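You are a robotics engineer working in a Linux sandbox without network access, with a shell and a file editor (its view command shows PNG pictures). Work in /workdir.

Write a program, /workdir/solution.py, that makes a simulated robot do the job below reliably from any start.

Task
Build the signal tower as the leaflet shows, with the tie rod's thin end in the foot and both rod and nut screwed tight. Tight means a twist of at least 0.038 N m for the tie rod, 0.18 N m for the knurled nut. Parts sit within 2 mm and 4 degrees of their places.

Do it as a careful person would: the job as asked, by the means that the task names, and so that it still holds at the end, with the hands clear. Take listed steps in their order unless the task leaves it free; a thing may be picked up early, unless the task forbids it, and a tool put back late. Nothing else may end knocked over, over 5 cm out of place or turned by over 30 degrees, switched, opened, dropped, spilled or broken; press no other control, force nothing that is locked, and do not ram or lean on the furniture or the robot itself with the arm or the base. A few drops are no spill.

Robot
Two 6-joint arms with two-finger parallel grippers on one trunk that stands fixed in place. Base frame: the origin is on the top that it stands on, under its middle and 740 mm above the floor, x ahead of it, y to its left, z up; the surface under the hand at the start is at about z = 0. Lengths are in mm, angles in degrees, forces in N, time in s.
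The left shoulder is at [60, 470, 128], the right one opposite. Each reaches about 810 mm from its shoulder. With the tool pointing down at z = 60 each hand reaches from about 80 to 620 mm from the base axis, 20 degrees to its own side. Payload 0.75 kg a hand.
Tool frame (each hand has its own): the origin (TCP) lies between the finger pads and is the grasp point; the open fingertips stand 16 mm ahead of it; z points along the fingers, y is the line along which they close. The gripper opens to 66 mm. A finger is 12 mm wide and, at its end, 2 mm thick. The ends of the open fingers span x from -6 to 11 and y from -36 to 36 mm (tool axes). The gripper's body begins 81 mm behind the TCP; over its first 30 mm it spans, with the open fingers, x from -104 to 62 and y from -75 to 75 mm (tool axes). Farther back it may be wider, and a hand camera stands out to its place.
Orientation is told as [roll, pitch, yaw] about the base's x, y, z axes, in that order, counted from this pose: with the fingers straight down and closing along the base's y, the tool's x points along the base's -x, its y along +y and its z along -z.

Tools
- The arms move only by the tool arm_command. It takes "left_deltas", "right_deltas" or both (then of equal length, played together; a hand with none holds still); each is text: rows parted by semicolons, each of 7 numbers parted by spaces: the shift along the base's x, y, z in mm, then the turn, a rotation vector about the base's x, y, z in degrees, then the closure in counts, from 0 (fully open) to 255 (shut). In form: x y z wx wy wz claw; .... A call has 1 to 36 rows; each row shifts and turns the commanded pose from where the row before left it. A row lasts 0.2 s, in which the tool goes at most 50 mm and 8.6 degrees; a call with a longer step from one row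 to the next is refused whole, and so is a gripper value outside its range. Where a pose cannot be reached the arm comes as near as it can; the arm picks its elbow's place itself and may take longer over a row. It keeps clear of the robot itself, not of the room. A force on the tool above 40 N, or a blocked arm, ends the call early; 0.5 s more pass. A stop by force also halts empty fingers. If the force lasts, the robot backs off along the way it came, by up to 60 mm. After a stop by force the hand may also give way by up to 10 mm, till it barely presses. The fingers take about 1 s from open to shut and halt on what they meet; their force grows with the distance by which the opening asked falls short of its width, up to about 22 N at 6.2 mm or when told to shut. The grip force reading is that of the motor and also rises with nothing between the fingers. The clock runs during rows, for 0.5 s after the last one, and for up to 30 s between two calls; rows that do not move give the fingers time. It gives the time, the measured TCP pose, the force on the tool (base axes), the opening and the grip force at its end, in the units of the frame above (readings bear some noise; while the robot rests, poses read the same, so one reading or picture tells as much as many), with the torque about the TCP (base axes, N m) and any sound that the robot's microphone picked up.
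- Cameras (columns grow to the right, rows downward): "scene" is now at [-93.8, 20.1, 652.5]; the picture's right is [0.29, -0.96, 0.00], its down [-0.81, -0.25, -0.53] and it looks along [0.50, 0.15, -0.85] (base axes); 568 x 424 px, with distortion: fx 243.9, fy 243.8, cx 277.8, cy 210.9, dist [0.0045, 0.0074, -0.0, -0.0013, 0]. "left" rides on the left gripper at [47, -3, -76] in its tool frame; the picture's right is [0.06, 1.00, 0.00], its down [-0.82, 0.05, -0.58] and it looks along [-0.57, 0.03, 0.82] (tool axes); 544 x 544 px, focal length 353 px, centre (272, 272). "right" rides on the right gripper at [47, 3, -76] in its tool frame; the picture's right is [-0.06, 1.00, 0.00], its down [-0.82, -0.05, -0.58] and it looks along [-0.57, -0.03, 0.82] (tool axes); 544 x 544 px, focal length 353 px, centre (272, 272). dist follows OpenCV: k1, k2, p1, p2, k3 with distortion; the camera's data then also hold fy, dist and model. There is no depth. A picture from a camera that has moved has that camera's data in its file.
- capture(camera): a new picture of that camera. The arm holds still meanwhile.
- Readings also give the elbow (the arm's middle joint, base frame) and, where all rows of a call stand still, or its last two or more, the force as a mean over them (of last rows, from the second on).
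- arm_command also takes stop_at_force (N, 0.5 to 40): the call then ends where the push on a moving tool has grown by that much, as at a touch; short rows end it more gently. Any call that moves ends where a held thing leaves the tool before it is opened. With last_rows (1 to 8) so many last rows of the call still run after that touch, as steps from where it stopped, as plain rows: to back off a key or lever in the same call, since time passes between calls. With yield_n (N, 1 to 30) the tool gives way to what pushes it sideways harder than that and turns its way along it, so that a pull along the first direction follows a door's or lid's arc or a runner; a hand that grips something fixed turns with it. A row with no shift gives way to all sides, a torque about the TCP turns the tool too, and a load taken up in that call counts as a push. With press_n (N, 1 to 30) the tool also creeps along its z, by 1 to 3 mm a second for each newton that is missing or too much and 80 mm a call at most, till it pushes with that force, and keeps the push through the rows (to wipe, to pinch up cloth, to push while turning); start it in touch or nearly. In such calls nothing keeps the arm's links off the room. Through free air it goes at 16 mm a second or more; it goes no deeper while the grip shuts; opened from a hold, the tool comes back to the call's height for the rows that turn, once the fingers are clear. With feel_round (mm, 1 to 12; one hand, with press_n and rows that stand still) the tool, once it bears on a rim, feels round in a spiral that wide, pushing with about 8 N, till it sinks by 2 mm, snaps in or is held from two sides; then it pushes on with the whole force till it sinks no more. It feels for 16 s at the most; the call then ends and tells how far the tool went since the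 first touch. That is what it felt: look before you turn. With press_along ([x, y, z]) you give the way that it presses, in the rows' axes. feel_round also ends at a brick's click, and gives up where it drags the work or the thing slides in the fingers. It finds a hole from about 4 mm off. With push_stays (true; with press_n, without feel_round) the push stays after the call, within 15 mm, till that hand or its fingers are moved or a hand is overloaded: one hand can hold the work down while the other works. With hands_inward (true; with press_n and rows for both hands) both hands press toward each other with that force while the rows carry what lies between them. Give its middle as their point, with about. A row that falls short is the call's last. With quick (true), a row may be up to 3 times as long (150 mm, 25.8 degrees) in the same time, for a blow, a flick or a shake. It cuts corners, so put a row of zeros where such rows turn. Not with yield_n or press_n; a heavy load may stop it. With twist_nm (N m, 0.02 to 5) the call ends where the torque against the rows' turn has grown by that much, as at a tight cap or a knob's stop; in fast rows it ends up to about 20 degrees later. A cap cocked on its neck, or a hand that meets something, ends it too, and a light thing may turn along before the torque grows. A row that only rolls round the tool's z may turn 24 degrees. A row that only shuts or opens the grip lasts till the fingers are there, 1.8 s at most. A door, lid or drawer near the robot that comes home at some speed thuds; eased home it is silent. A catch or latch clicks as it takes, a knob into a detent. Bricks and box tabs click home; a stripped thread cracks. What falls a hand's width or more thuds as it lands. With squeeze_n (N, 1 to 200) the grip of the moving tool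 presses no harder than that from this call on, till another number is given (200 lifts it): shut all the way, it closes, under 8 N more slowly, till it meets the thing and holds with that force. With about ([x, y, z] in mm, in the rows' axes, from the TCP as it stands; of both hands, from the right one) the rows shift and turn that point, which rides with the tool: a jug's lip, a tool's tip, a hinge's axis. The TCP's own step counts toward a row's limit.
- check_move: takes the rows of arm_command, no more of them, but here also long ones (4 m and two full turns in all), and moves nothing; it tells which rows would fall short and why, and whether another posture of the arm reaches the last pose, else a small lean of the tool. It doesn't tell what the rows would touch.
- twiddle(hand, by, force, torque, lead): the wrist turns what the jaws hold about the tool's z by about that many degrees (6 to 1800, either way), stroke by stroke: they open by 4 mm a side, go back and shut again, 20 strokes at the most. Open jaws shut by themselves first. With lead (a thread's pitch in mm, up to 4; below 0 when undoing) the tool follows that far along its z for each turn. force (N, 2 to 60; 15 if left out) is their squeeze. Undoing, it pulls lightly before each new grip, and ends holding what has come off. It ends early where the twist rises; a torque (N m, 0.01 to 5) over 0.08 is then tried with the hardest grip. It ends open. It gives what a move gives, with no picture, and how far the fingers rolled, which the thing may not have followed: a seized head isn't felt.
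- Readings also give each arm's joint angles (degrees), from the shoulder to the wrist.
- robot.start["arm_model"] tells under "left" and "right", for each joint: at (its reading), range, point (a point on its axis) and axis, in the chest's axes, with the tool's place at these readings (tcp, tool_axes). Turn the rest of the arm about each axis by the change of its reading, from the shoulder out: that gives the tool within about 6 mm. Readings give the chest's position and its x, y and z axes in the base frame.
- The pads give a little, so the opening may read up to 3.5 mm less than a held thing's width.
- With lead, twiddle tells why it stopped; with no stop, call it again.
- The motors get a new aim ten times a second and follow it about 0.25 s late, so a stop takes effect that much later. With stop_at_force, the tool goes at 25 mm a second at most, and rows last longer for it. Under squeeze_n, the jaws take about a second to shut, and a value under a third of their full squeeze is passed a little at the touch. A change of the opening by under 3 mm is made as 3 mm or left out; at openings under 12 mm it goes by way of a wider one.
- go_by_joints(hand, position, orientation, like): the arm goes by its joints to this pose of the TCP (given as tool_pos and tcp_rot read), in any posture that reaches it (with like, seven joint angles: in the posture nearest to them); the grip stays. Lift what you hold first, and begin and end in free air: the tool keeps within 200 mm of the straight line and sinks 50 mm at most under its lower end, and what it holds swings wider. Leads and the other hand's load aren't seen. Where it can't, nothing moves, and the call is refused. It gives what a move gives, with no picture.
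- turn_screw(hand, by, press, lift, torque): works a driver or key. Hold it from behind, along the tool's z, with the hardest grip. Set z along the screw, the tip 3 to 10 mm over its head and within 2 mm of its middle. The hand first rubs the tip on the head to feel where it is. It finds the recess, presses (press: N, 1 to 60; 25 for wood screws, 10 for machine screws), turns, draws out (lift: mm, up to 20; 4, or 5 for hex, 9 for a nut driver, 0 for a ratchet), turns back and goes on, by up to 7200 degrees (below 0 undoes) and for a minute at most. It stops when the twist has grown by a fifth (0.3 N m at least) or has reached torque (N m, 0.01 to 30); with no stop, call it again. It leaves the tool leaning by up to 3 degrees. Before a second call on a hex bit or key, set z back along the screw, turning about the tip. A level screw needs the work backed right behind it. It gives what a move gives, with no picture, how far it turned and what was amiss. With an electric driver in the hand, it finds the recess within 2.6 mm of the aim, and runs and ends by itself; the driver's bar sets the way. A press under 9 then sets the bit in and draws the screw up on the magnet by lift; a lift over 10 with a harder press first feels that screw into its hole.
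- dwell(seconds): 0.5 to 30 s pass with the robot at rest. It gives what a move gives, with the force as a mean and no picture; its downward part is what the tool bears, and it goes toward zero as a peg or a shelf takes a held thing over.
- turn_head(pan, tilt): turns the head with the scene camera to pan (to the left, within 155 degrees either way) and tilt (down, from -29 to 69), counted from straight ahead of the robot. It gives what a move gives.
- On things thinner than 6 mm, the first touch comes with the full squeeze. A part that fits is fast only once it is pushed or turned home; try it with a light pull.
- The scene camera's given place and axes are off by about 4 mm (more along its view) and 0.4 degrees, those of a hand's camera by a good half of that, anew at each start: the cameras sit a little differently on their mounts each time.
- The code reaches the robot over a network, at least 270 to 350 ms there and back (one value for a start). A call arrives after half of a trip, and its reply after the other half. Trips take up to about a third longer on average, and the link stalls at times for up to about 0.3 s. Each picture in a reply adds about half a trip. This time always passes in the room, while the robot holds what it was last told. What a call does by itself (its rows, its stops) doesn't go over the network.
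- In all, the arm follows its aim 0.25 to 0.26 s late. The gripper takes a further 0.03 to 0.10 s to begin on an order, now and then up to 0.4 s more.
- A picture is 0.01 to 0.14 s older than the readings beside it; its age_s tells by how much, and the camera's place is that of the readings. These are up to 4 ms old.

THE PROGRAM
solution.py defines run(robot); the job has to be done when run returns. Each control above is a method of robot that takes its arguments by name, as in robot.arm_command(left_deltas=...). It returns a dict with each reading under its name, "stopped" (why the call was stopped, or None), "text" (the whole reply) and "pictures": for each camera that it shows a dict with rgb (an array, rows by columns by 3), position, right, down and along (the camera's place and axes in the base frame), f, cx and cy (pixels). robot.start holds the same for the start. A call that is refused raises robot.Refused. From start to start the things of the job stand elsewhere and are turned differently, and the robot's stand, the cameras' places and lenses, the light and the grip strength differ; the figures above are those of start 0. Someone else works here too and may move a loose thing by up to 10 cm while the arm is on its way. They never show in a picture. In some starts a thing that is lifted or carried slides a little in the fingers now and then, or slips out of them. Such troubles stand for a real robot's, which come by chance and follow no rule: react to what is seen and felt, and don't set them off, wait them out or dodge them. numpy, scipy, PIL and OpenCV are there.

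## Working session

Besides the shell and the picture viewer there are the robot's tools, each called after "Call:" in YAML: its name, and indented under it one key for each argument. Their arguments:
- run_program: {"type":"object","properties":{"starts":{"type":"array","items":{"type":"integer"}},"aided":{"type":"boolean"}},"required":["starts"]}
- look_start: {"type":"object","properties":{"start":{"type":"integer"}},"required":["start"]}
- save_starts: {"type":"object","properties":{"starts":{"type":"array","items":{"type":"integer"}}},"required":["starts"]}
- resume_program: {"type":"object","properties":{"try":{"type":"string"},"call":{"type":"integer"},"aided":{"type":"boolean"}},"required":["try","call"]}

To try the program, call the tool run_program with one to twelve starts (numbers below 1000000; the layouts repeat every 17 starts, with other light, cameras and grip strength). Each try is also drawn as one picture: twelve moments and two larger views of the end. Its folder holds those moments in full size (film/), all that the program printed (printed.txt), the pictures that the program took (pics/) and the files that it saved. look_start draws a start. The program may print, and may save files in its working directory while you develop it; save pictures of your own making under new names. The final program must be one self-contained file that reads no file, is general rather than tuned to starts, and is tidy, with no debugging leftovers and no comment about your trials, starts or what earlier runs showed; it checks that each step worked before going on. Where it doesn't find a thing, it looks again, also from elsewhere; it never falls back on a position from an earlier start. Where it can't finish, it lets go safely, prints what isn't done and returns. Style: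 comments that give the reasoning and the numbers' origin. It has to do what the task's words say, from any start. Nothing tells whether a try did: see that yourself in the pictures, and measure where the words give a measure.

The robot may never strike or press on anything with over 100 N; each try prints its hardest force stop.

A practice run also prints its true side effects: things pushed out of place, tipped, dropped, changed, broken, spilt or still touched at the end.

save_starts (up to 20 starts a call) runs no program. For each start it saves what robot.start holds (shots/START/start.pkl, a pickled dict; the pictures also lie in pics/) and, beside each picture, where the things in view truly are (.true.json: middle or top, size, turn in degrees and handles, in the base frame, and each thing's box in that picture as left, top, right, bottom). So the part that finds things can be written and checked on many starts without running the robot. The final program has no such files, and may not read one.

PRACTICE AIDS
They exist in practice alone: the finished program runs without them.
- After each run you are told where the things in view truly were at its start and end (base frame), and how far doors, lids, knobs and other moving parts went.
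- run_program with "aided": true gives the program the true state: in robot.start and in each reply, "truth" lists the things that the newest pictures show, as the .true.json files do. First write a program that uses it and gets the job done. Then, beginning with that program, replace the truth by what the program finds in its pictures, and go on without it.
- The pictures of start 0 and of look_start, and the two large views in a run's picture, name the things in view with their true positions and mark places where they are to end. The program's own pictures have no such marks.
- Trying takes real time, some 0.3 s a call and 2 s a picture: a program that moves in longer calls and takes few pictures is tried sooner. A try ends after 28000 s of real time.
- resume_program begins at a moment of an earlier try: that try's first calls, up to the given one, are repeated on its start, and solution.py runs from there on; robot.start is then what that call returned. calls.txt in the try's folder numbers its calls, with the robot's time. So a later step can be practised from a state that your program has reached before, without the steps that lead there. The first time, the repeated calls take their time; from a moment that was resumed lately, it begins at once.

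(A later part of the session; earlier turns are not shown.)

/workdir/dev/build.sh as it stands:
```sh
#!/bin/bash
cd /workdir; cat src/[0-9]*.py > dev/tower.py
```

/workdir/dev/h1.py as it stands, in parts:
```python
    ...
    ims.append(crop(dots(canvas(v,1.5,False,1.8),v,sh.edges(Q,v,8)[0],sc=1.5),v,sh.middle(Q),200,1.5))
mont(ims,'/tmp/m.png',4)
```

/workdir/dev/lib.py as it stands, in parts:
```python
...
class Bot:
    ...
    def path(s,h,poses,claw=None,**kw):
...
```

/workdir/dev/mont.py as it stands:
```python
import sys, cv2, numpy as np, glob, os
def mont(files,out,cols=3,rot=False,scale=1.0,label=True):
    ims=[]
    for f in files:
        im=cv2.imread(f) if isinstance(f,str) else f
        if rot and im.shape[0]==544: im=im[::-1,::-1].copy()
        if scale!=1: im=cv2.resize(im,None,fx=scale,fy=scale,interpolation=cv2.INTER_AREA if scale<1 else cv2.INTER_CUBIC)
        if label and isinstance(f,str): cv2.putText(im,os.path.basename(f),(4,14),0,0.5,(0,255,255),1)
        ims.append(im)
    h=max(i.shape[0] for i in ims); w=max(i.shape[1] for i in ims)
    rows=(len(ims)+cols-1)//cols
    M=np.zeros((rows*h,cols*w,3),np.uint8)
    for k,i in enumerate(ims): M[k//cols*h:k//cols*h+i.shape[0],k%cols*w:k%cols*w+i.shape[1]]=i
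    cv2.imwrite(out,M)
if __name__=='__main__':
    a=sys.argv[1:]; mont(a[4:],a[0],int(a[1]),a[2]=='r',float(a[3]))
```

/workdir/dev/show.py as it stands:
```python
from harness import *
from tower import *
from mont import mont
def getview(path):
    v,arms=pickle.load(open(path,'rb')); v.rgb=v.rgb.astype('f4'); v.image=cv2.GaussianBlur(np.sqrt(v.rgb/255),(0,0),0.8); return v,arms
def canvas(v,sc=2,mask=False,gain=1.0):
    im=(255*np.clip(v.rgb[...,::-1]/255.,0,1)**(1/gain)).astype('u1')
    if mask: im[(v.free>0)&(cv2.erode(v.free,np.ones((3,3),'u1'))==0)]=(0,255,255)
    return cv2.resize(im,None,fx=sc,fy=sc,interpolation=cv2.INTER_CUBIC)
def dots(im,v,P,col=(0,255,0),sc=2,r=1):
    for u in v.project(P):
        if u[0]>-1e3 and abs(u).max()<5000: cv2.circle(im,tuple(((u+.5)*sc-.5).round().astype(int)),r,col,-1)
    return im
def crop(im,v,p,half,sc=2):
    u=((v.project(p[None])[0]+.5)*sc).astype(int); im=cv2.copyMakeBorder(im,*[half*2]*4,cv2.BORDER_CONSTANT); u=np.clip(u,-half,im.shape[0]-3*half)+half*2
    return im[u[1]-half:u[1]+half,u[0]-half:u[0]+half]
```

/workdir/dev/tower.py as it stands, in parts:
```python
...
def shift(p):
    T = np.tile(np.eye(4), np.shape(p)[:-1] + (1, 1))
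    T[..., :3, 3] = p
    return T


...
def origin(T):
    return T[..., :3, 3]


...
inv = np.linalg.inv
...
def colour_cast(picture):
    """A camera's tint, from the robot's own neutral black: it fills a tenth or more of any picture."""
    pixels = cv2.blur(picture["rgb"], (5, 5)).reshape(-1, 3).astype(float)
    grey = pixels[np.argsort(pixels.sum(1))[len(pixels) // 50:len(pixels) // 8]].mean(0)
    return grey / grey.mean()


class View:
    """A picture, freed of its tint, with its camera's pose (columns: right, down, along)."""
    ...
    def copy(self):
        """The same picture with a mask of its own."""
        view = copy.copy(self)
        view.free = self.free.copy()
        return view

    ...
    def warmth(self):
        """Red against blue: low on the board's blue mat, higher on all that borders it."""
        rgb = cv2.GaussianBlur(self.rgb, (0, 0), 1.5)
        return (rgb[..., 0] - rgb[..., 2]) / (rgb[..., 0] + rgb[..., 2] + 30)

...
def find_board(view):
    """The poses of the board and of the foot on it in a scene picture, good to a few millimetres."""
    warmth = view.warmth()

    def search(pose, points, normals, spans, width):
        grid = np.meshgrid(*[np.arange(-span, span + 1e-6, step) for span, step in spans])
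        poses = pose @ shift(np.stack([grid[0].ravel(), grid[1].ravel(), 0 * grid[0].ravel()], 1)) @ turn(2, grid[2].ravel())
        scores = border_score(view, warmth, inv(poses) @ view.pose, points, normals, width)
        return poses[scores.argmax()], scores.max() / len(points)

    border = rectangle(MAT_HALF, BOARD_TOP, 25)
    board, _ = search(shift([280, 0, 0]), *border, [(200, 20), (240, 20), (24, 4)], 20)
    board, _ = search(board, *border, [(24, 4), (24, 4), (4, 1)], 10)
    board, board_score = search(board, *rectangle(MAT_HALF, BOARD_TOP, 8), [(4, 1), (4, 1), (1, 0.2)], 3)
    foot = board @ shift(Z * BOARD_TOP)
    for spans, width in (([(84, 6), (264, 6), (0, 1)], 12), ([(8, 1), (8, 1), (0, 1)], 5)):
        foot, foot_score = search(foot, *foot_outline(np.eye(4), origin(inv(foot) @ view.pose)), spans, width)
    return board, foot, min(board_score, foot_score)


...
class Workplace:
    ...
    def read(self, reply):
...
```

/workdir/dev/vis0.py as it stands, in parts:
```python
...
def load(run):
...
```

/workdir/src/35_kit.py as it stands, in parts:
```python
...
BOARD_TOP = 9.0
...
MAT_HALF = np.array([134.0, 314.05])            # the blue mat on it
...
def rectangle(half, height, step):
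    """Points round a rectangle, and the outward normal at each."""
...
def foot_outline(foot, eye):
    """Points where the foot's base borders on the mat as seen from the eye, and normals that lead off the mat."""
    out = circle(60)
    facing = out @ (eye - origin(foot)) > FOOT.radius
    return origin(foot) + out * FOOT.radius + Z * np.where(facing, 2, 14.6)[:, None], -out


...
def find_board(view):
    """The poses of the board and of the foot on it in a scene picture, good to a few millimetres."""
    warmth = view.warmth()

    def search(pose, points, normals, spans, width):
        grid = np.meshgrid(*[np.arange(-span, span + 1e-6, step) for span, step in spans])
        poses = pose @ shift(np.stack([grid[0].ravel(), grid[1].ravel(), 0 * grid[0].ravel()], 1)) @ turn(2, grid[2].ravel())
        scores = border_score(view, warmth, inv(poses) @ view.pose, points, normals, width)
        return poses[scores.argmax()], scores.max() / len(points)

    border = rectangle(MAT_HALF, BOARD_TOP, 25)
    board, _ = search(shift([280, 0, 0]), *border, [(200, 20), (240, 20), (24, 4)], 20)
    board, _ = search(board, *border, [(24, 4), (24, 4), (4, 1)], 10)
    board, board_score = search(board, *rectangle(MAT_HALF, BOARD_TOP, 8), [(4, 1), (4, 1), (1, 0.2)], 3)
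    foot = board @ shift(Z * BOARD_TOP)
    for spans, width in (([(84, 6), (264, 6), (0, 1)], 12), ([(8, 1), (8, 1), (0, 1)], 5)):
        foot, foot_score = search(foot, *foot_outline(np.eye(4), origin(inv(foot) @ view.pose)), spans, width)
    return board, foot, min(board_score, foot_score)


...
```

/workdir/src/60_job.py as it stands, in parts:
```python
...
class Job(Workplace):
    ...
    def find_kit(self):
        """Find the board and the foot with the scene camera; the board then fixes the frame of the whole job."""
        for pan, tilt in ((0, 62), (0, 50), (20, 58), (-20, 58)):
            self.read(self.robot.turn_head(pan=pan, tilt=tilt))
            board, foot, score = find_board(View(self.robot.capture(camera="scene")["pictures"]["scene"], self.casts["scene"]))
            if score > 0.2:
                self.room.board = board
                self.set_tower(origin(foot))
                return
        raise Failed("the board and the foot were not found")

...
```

Call:
run_program:
  starts: [0,1,2,3,4,6,7,8]

```text
start 0: the program ran to its end; ended at 106 s after 49 calls; force stops 0; side effects: none; picture: runs/029_start0/film.png
truly, at the start (base frame, mm): buzzer middle [192.0, -181.0, 26.0], turned 104.0 degrees; white lamp tier middle [387.0, 143.0, 26.0], turned 0.0 degrees; blue lamp tier middle [276.0, -146.0, 26.0], turned -109.0 degrees; green lamp tier middle [147.0, 282.0, 26.0], turned 152.0 degrees; orange lamp tier middle [321.0, 271.0, 26.0], turned -134.0 degrees; red lamp tier middle [124.0, 196.0, 26.0], turned 111.0 degrees; tower cover middle [158.0, -103.0, 19.0], turned -56.0 degrees; tie rod middle [366.0, -158.0, 25.0], turned 0.0 degrees; knurled nut middle [326.0, -223.0, 17.0], turned 97.0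 degrees; signal tower leaflet middle [527.0, 17.0, 133.0], turned -90.0 degrees; tower kit board middle [260.0, 20.0, 13.0], turned -90.0 degrees; tower foot middle [215.0, 20.0, 36.0], turned -90.0 degrees
truly, at the end (base frame, mm): buzzer middle [192.0, -181.0, 26.0], turned 104.0 degrees; white lamp tier middle [387.0, 143.0, 26.0], turned 0.0 degrees; blue lamp tier middle [276.0, -146.0, 26.0], turned -109.0 degrees; green lamp tier middle [147.0, 282.0, 26.0], turned 152.0 degrees; orange lamp tier middle [321.0, 271.0, 26.0], turned -134.0 degrees; red lamp tier middle [124.0, 196.0, 26.0], turned 111.0 degrees; tower cover middle [158.0, -103.0, 19.0], turned -56.0 degrees; tie rod middle [366.0, -158.0, 25.0], turned 0.0 degrees; knurled nut middle [326.0, -223.0, 17.0], turned 97.0 degrees
left [1, 1, 1, 1, 1, 1, 1] [ -0.7   0.1  -0.1   1.6  -2.7  -1.4 -11.8  -1.5  -0.9   0.2   0.   -0.5  -2.3   2.1   0.2   0.1   0.1] 43.2
right [1, 1, 1, 1, 1, 1, 1] [-1.7 -0.5 -0.2  4.8 -0.4 -0.7 -8.  -2.6 -3.1  0.1  0.2 -2.7 -0.8  0.9 -0.1 -0.1 -0. ] 74.8
foot [211.44  19.76   9.  ] [[-44.78  -0.67   9.  ]] True
unseen [0.1  0.05 0.03 0.02 0.01 0.  ] 101.5
CHECKPOINT a call 49 t 105.7

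start 1: the program crashed; ended at 18 s after 12 calls; force stops 0; side effects: none; picture: runs/029_start1/film.png
truly, at the start (base frame, mm): buzzer middle [105.0, -297.0, 26.0], turned 37.0 degrees; white lamp tier middle [338.0, 148.0, 26.0], turned 173.0 degrees; blue lamp tier middle [194.0, -135.0, 26.0], turned -170.0 degrees; green lamp tier middle [99.0, 318.0, 26.0], turned 65.0 degrees; orange lamp tier middle [207.0, 284.0, 26.0], turned 143.0 degrees; red lamp tier middle [72.0, 212.0, 26.0], turned 149.0 degrees; tower cover middle [53.0, -123.0, 14.0], turned -169.0 degrees; tie rod middle [316.0, -158.0, 25.0], turned 0.0 degrees; knurled nut middle [188.0, -252.0, 17.0], turned 0.0 degrees; signal tower leaflet middle [481.0, 26.0, 133.0], turned -90.0 degrees; tower kit board middle [210.0, 20.0, 13.0], turned -90.0 degrees; tower foot middle [165.0, 20.0, 36.0], turned -90.0 degrees
truly, at the end (base frame, mm): buzzer middle [105.0, -297.0, 26.0], turned 37.0 degrees; white lamp tier middle [338.0, 148.0, 26.0], turned 173.0 degrees; blue lamp tier middle [194.0, -135.0, 26.0], turned -170.0 degrees; green lamp tier middle [99.0, 318.0, 26.0], turned 65.0 degrees; orange lamp tier middle [207.0, 284.0, 26.0], turned 143.0 degrees; red lamp tier middle [72.0, 212.0, 26.0], turned 149.0 degrees; tower cover middle [53.0, -123.0, 14.0], turned -169.0 degrees; tie rod middle [316.0, -158.0, 25.0], turned 0.0 degrees; knurled nut middle [188.0, -252.0, 17.0], turned 0.0 degrees
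Traceback (most recent call last):
  File "/workdir/dev/g1.py", line 10, in run
    w.find_kit(); views=[]
    ~~~~~~~~~~^^
  File "/workdir/dev/tower.py", line 1006, in find_kit
    raise Failed("the board and the foot were not found")
tower.Failed: the board and the foot were not found

start 2: the program ran to its end; ended at 118 s after 50 calls; force stops 0; side effects: none; picture: runs/029_start2/film.png
truly, at the start (base frame, mm): buzzer middle [88.0, -304.0, 26.0], turned 50.0 degrees; white lamp tier middle [295.0, 99.0, 26.0], turned 57.0 degrees; blue lamp tier middle [243.0, -147.0, 26.0], turned 149.0 degrees; green lamp tier middle [111.0, 146.0, 26.0], turned 12.0 degrees; orange lamp tier middle [247.0, 197.0, 26.0], turned 178.0 degrees; red lamp tier middle [113.0, 287.0, 26.0], turned 101.0 degrees; tower cover middle [107.0, -167.0, 19.0], turned -143.0 degrees; tie rod middle [316.0, -208.0, 25.0], turned 0.0 degrees; knurled nut middle [170.0, 62.0, 17.0], turned 166.0 degrees; signal tower leaflet middle [475.0, -30.0, 133.0], turned -90.0 degrees; tower foot middle [165.0, -30.0, 36.0], turned -90.0 degrees; tower kit board middle [210.0, -30.0, 13.0], turned -90.0 degrees
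truly, at the end (base frame, mm): buzzer middle [88.0, -304.0, 26.0], turned 50.0 degrees; white lamp tier middle [295.0, 99.0, 26.0], turned 57.0 degrees; blue lamp tier middle [243.0, -147.0, 26.0], turned 149.0 degrees; green lamp tier middle [111.0, 146.0, 26.0], turned 12.0 degrees; orange lamp tier middle [247.0, 197.0, 26.0], turned 178.0 degrees; red lamp tier middle [113.0, 287.0, 26.0], turned 101.0 degrees; tower cover middle [107.0, -167.0, 19.0], turned -143.0 degrees; tie rod middle [316.0, -208.0, 25.0], turned 0.0 degrees; knurled nut middle [170.0, 62.0, 17.0], turned 166.0 degrees
left [1, 1, 1, 1, 1, 1, 1] [ 0.  -0.4  0.7 -0.   0.4  1.   4.8  0.1 -0.1  0.   0.1  0.2  1.  -1.6  0.1 -0.1 -0.1] 47.1
right [1, 1, 1, 1, 1, 1, 1] [ 0.2 -0.5 -0.1 -0.7  0.8 -1.6  4.8  1.7 -1.8  0.   0.4 -1.   1.7 -4.8 -0.   0.1  0.1] 82.0
foot [165.96 -29.89   9.  ] [[-45.04   0.11   9.  ]] True
unseen [0.12 0.07 0.04 0.02 0.01 0.  ] 114.9
CHECKPOINT a call 50 t 118.3

start 3: the program ran to its end; ended at 107 s after 49 calls; force stops 0; side effects: none; picture: runs/029_start3/film.png
truly, at the start (base frame, mm): buzzer middle [193.0, -395.0, 26.0], turned 164.0 degrees; white lamp tier middle [391.0, -32.0, 26.0], turned 124.0 degrees; blue lamp tier middle [326.0, -291.0, 26.0], turned -112.0 degrees; green lamp tier middle [179.0, 148.0, 26.0], turned 135.0 degrees; orange lamp tier middle [342.0, 261.0, 21.0], turned 94.0 degrees; red lamp tier middle [240.0, 70.0, 26.0], turned -90.0 degrees; tower cover middle [173.0, 36.0, 19.0], turned 6.0 degrees; tie rod middle [416.0, -258.0, 25.0], turned 0.0 degrees; knurled nut middle [293.0, -363.0, 17.0], turned 147.0 degrees; tower foot middle [265.0, -80.0, 36.0], turned -90.0 degrees; tower kit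 board middle [310.0, -80.0, 13.0], turned -90.0 degrees; signal tower leaflet middle [577.0, -79.0, 133.0], turned -91.0 degrees
truly, at the end (base frame, mm): buzzer middle [193.0, -395.0, 26.0], turned 164.0 degrees; white lamp tier middle [391.0, -32.0, 26.0], turned 124.0 degrees; blue lamp tier middle [326.0, -291.0, 26.0], turned -112.0 degrees; green lamp tier middle [179.0, 148.0, 26.0], turned 135.0 degrees; orange lamp tier middle [342.0, 261.0, 21.0], turned 94.0 degrees; red lamp tier middle [240.0, 70.0, 26.0], turned -90.0 degrees; tower cover middle [173.0, 36.0, 19.0], turned 6.0 degrees; tie rod middle [416.0, -258.0, 25.0], turned 0.0 degrees; knurled nut middle [293.0, -363.0, 17.0], turned 147.0 degrees; tower foot middle [265.0, -80.0, 36.0], turned -90.0 degrees; tower kit board middle [310.0, -80.0, 13.0], turned -90.0 degrees
left [1, 1, 1, 1, 1, 1, 1] [ 0.8 -0.2 -0.1 -1.7  0.2  1.5  6.5  5.  -0.6 -0.2  0.2  1.   0.6  1.   0.1  0.   0. ] 46.8
right [1, 1, 1, 1, 1, 1, 1] [ 0.6 -0.8  0.7 -1.2  0.1 -1.9 12.2  4.7 -1.3  0.   0.4 -0.4  0.6  2.1  0.1  0.2  0.1] 78.1
foot [273.04 -75.88   9.  ] [[-44.96  -0.72   9.  ]] True
unseen [0.19 0.11 0.04 0.02 0.01 0.  ] 102.7
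CHECKPOINT a call 49 t 106.8

start 4: the program ran to its end; ended at 116 s after 51 calls; force stops 0; side effects: none; picture: runs/029_start4/film.png
truly, at the start (base frame, mm): buzzer middle [137.0, -294.0, 26.0], turned 81.0 degrees; white lamp tier middle [274.0, 14.0, 26.0], turned -7.0 degrees; blue lamp tier middle [215.0, -141.0, 26.0], turned 38.0 degrees; green lamp tier middle [57.0, 253.0, 22.0], turned -152.0 degrees; orange lamp tier middle [272.0, 242.0, 26.0], turned 159.0 degrees; red lamp tier middle [55.0, 133.0, 22.0], turned -98.0 degrees; tower cover middle [124.0, -198.0, 19.0], turned 15.0 degrees; tie rod middle [316.0, -208.0, 25.0], turned 0.0 degrees; knurled nut middle [201.0, -322.0, 17.0], turned 51.0 degrees
truly, at the end (base frame, mm): buzzer middle [137.0, -294.0, 26.0], turned 81.0 degrees; white lamp tier middle [274.0, 14.0, 26.0], turned -7.0 degrees; blue lamp tier middle [215.0, -141.0, 26.0], turned 38.0 degrees; green lamp tier middle [57.0, 253.0, 22.0], turned -152.0 degrees; orange lamp tier middle [272.0, 242.0, 26.0], turned 159.0 degrees; red lamp tier middle [55.0, 133.0, 22.0], turned -98.0 degrees; tower cover middle [124.0, -198.0, 19.0], turned 15.0 degrees; tie rod middle [316.0, -208.0, 25.0], turned 0.0 degrees; knurled nut middle [201.0, -322.0, 17.0], turned 51.0 degrees
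left [1, 1, 1, 1, 1, 1, 1] [ 0.5  0.2 -0.5 -2.9  1.5 -0.6 -0.1  1.8 -1.  -0.2  0.1  2.8 -1.2  0.  -0.   0.2  0.1] 42.8
right [1, 1, 1, 1, 1, 1, 1] [  0.5  -0.1   0.3  -2.6  -1.8   1.  -16.3   1.8  -1.2  -0.2  -0.1  -0.8   0.3   0.8   0.   -0.1  -0. ] 75.6
foot [157.79 -31.13   9.  ] [[-45.21  -0.45   9.  ]] True
unseen [0.17 0.07 0.03 0.02 0.01 0.  ] 111.5
CHECKPOINT a call 51 t 115.5

start 6: the program ran to its end; ended at 102 s after 50 calls; force stops 0; side effects: none; picture: runs/029_start6/film.png
truly, at the start (base frame, mm): buzzer middle [151.0, -256.0, 21.0], turned 173.0 degrees; white lamp tier middle [321.0, -101.0, 26.0], turned 69.0 degrees; blue lamp tier middle [372.0, 72.0, 26.0], turned 107.0 degrees; green lamp tier middle [149.0, 244.0, 21.0], turned 117.0 degrees; orange lamp tier middle [411.0, 362.0, 18.0], turned 89.0 degrees; red lamp tier middle [202.0, 143.0, 26.0], turned -54.0 degrees; tower cover middle [186.0, -147.0, 19.0], turned 35.0 degrees; tie rod middle [416.0, -158.0, 25.0], turned 0.0 degrees; knurled nut middle [302.0, -310.0, 10.0], turned -160.0 degrees; tower foot middle [265.0, 20.0, 36.0], turned -90.0 degrees; tower kit board middle [310.0, 20.0, 13.0], turned -90.0 degrees; signal tower leaflet middle [575.0, 22.0, 133.0], turned -89.0 degrees
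truly, at the end (base frame, mm): buzzer middle [151.0, -256.0, 21.0], turned 173.0 degrees; white lamp tier middle [321.0, -101.0, 26.0], turned 69.0 degrees; blue lamp tier middle [372.0, 72.0, 26.0], turned 107.0 degrees; green lamp tier middle [149.0, 244.0, 21.0], turned 117.0 degrees; orange lamp tier middle [411.0, 362.0, 18.0], turned 89.0 degrees; red lamp tier middle [202.0, 143.0, 26.0], turned -54.0 degrees; tower cover middle [186.0, -147.0, 19.0], turned 35.0 degrees; tie rod middle [416.0, -158.0, 25.0], turned 0.0 degrees; knurled nut middle [302.0, -310.0, 10.0], turned -160.0 degrees
left [1, 1, 1, 1, 1, 1, 1] [-1.  -0.   0.5  3.6  2.7 -0.7  2.2 -3.6 -0.5  0.3 -0.2 -0.6  1.2  4.8 -0.  -0.1 -0. ] 39.2
right [1, 1, 1, 1, 1, 1, 1] [ 0.8 -0.5  0.2 -1.4  1.1  0.9 -1.7  2.  -2.4 -0.1  0.2  0.   0.8  2.  -0.1  0.   0. ] 69.3
foot [257.    20.28   9.  ] [[-45.    -0.57   9.  ]] True
unseen [0.1  0.05 0.02 0.01 0.01 0.  ] 99.4
CHECKPOINT a call 50 t 101.9

start 7: the program crashed; ended at 19 s after 12 calls; force stops 0; side effects: none; picture: runs/029_start7/film.png
truly, at the start (base frame, mm): buzzer middle [131.0, -288.0, 26.0], turned -103.0 degrees; white lamp tier middle [305.0, 132.0, 26.0], turned -18.0 degrees; blue lamp tier middle [338.0, 5.0, 26.0], turned 179.0 degrees; green lamp tier middle [133.0, 320.0, 26.0], turned 135.0 degrees; orange lamp tier middle [308.0, 377.0, 17.0], turned 165.0 degrees; red lamp tier middle [145.0, 229.0, 26.0], turned 64.0 degrees; tower cover middle [180.0, -161.0, 19.0], turned 165.0 degrees; tie rod middle [366.0, -158.0, 25.0], turned 0.0 degrees; knurled nut middle [331.0, -248.0, 17.0], turned 95.0 degrees; signal tower leaflet middle [529.0, 1.0, 133.0], turned -90.0 degrees; tower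 kit board middle [260.0, 20.0, 13.0], turned -90.0 degrees; tower foot middle [215.0, 20.0, 36.0], turned -90.0 degrees
truly, at the end (base frame, mm): buzzer middle [131.0, -288.0, 26.0], turned -103.0 degrees; white lamp tier middle [305.0, 132.0, 26.0], turned -18.0 degrees; blue lamp tier middle [338.0, 5.0, 26.0], turned 179.0 degrees; green lamp tier middle [133.0, 320.0, 26.0], turned 135.0 degrees; orange lamp tier middle [308.0, 377.0, 17.0], turned 165.0 degrees; red lamp tier middle [145.0, 229.0, 26.0], turned 64.0 degrees; tower cover middle [180.0, -161.0, 19.0], turned 165.0 degrees; tie rod middle [366.0, -158.0, 25.0], turned 0.0 degrees; knurled nut middle [331.0, -248.0, 17.0], turned 95.0 degrees
Traceback (most recent call last):
  File "/workdir/dev/g1.py", line 10, in run
    w.find_kit(); views=[]
    ~~~~~~~~~~^^
  File "/workdir/dev/tower.py", line 1006, in find_kit
    raise Failed("the board and the foot were not found")
tower.Failed: the board and the foot were not found

start 8: the program ran to its end; ended at 94 s after 49 calls; force stops 0; side effects: none; picture: runs/029_start8/film.png
truly, at the start (base frame, mm): buzzer middle [245.0, -339.0, 26.0], turned 90.0 degrees; white lamp tier middle [400.0, 57.0, 26.0], turned -14.0 degrees; blue lamp tier middle [374.0, -56.0, 26.0], turned 50.0 degrees; green lamp tier middle [179.0, 135.0, 26.0], turned 101.0 degrees; orange lamp tier middle [316.0, 238.0, 26.0], turned 77.0 degrees; red lamp tier middle [197.0, 304.0, 22.0], turned 24.0 degrees; tower cover middle [72.0, -209.0, 10.0], turned -49.0 degrees; tie rod middle [416.0, -208.0, 25.0], turned 0.0 degrees; knurled nut middle [313.0, -328.0, 17.0], turned 97.0 degrees; tower foot middle [265.0, -30.0, 36.0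], turned -90.0 degrees; tower kit board middle [310.0, -30.0, 13.0], turned -90.0 degrees; signal tower leaflet middle [575.0, -30.0, 133.0], turned -90.0 degrees
truly, at the end (base frame, mm): buzzer middle [245.0, -339.0, 26.0], turned 90.0 degrees; white lamp tier middle [400.0, 57.0, 26.0], turned -14.0 degrees; blue lamp tier middle [374.0, -56.0, 26.0], turned 50.0 degrees; green lamp tier middle [179.0, 135.0, 26.0], turned 101.0 degrees; orange lamp tier middle [316.0, 238.0, 26.0], turned 77.0 degrees; red lamp tier middle [197.0, 304.0, 22.0], turned 24.0 degrees; tower cover middle [72.0, -209.0, 10.0], turned -49.0 degrees; tie rod middle [416.0, -208.0, 25.0], turned 0.0 degrees; knurled nut middle [313.0, -328.0, 17.0], turned 97.0 degrees
left [1, 1, 1, 1, 1, 1, 1] [ 0.8  0.   0.  -1.1  0.1 -0.9 -8.8 -2.7  0.2 -0.1 -0.   1.5  2.5  0.4  0.  -0.  -0.1] 40.6
right [1, 1, 1, 1, 1, 1, 1] [ 1.   0.3 -0.5 -1.7  1.7 -4.2  0.8 -0.5 -3.  -0.1 -0.1  0.1 -0.9  2.1 -0.1 -0.  -0.1] 69.7
foot [259.07 -31.36   9.  ] [[-44.93  -0.05   9.  ]] True
unseen [0.09 0.05 0.02 0.01 0.  ] 90.9
CHECKPOINT a call 49 t 94.1
```

```bash
cd /workdir/dev; cat > lp.py <<'E'
from show import *
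import json,glob
def loadpic(path):
    d=json.load(open(path[:-4]+'.json')); d['rgb']=cv2.imread(path)[...,::-1].copy(); return d
E
cat > /tmp/a.py <<'E'
import sys; sys.path.insert(0,'/workdir/dev')
from lp import *
import tower,inspect
src=inspect.getsource(find_board).replace('min(board_score, foot_score)','(board_score,foot_score)'); exec(src)
ims=[]
for run in sorted(glob.glob('/workdir/runs/02[89]_start*')):
    ps=sorted(glob.glob(run+'/pics/*scene.png')); p0=loadpic(ps[0]); cast=colour_cast(p0); out=[]
    for p in ps[:3]:
        v=View(loadpic(p),cast); b,f,s=find_board(v); out.append((origin(b)[:2].round(),origin(f)[:2].round(),np.array(s)))
    print(run[-7:],cast,*[f'{a}{b}{c}' for a,b,c in out])
    if run[-2:] in('t1','t7','t0'):
        v=View(loadpic(ps[1]),cast); ims.append(canvas(v,1)); ims.append(cv2.cvtColor(np.clip(128+v.warmth()*500,0,255).astype('u1'),cv2.COLOR_GRAY2BGR))
mont(ims[::2]+ims[1::2],'/tmp/m.png',3)
E
python /tmp/a.py; cat ../runs/029_start1/pics/000_scene.json | head -c 400
```

```text
start10 [0.99 1.02 0.99] [212.  20.][166.  18.][0.18 0.29] [211.  19.][169.  19.][0.25 0.29]
_start5 [0.97 1.03 1.  ] [308.  75.][266.  74.][0.28 0.27] [311.  74.][266.  72.][0.26 0.28]
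_start0 [1.02 1.03 0.95] [255.  17.][210.  17.][0.38 0.31] [256.  20.][211.  18.][0.36 0.32]
_start1 [0.99 1.02 0.99] [204.  24.][160.  19.][0.12 0.32] [206.  24.][160.  19.][0.13 0.33] [207.  24.][163.  20.][0.16 0.35]
_start2 [1.05 1.01 0.94] [210. -31.][166. -30.][0.41 0.4 ] [211. -30.][168. -29.][0.43 0.41]
_start3 [0.97 1.02 1.02] [319. -79.][275. -78.][0.25 0.22] [318. -75.][275. -76.][0.25 0.23]
_start4 [1.02 1.   0.98] [203. -30.][159. -31.][0.38 0.38] [203. -31.][157. -32.][0.35 0.38]
_start6 [1.01 1.01 0.98] [302.  21.][259.  21.][0.35 0.32] [302.  21.][258.  21.][0.36 0.31]
_start7 [1.03 1.02 0.95] [252.  19.][208.  16.][0.16 0.26] [252.  17.][208.  16.][0.16 0.26] [252.  19.][207.  15.][0.18 0.29]
_start8 [0.98 1.01 1.01] [304. -32.][259. -32.][0.19 0.31] [304. -31.][261. -31.][0.2  0.31]
{"position": [-103.5, -3.5, 641.2], "right": [-0.063, -0.998, 0.0], "down": [-0.9291, 0.0586, -0.3652], "along": [0.3645, -0.023, -0.9309], "f": 278.3, "cx": 277.8, "cy": 210.9, "fy": 278.2, "dist": [0.0045, 0.0074, -0.0, -0.0013, 0], "model": "radial", "age_s": 0.101}
```

View /tmp/m.png

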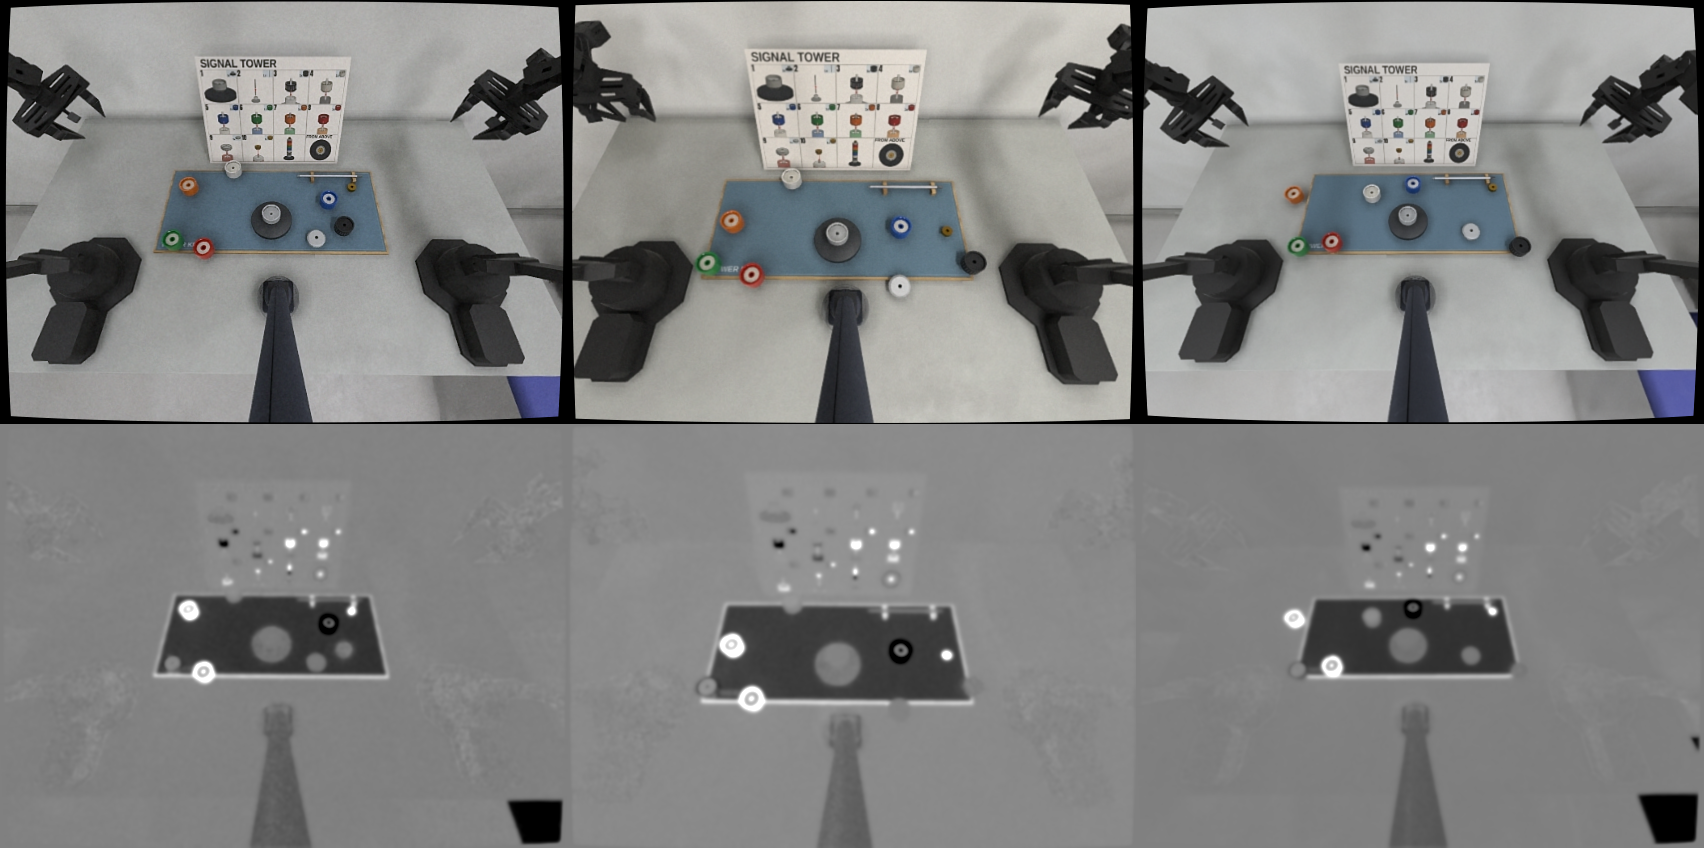

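```bash
cd /workdir; python - <<'E'
s=open('src/35_kit.py').read()
s=s.replace('''    board, _ = search(board, *border, [(24, 4), (24, 4), (4, 1)], 10)
    board, board_score = search(board, *rectangle(MAT_HALF, BOARD_TOP, 8), [(4, 1), (4, 1), (1, 0.2)], 3)
    foot = board @ shift(Z * BOARD_TOP)
    for spans, width in (([(84, 6), (264, 6), (0, 1)], 12), ([(8, 1), (8, 1), (0, 1)], 5)):
        foot, foot_score = search(foot, *foot_outline(np.eye(4), origin(inv(foot) @ view.pose)), spans, width)
    return board, foot, min(board_score, foot_score)
''','''    board, board_score = search(board, *border, [(24, 4), (24, 4), (4, 1)], 10)
    board, _ = search(board, *rectangle(MAT_HALF, BOARD_TOP, 8), [(4, 1), (4, 1), (1, 0.2)], 3)
    foot = board @ shift(Z * BOARD_TOP)
    foot, foot_score = search(foot, *foot_outline(np.eye(4), origin(inv(foot) @ view.pose)), [(84, 6), (264, 6), (0, 1)], 12)
    foot, _ = search(foot, *foot_outline(np.eye(4), origin(inv(foot) @ view.pose)), [(8, 1), (8, 1), (0, 1)], 5)
    return board, foot, min(board_score, foot_score)
''')
open('src/35_kit.py','w').write(s)
s=open('src/60_job.py').read()
s=s.replace("if score > 0.2:","if score > 0.25:")
open('src/60_job.py','w').write(s)
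E
sh dev/build.sh; python /tmp/a.py
```

```text
start10 [0.99 1.02 0.99] [212.  20.][166.  18.][0.5  0.65] [211.  19.][169.  19.][0.51 0.67]
_start5 [0.97 1.03 1.  ] [308.  75.][266.  74.][0.55 0.65] [311.  74.][266.  72.][0.56 0.65]
_start0 [1.02 1.03 0.95] [255.  17.][210.  17.][0.58 0.66] [256.  20.][211.  18.][0.57 0.67]
_start1 [0.99 1.02 0.99] [204.  24.][160.  19.][0.46 0.67] [206.  24.][160.  19.][0.47 0.68] [207.  24.][163.  20.][0.49 0.67]
_start2 [1.05 1.01 0.94] [210. -31.][166. -30.][0.56 0.69] [211. -30.][168. -29.][0.58 0.69]
_start3 [0.97 1.02 1.02] [319. -79.][275. -78.][0.52 0.61] [318. -75.][275. -76.][0.5  0.63]
_start4 [1.02 1.   0.98] [203. -30.][159. -31.][0.54 0.68] [203. -31.][157. -32.][0.55 0.69]
_start6 [1.01 1.01 0.98] [302.  21.][259.  21.][0.56 0.67] [302.  21.][258.  21.][0.55 0.67]
_start7 [1.03 1.02 0.95] [252.  19.][208.  16.][0.51 0.64] [252.  17.][208.  16.][0.5  0.67] [252.  19.][207.  15.][0.51 0.67]
_start8 [0.98 1.01 1.01] [304. -32.][259. -32.][0.45 0.68] [304. -31.][261. -31.][0.46 0.68]
```

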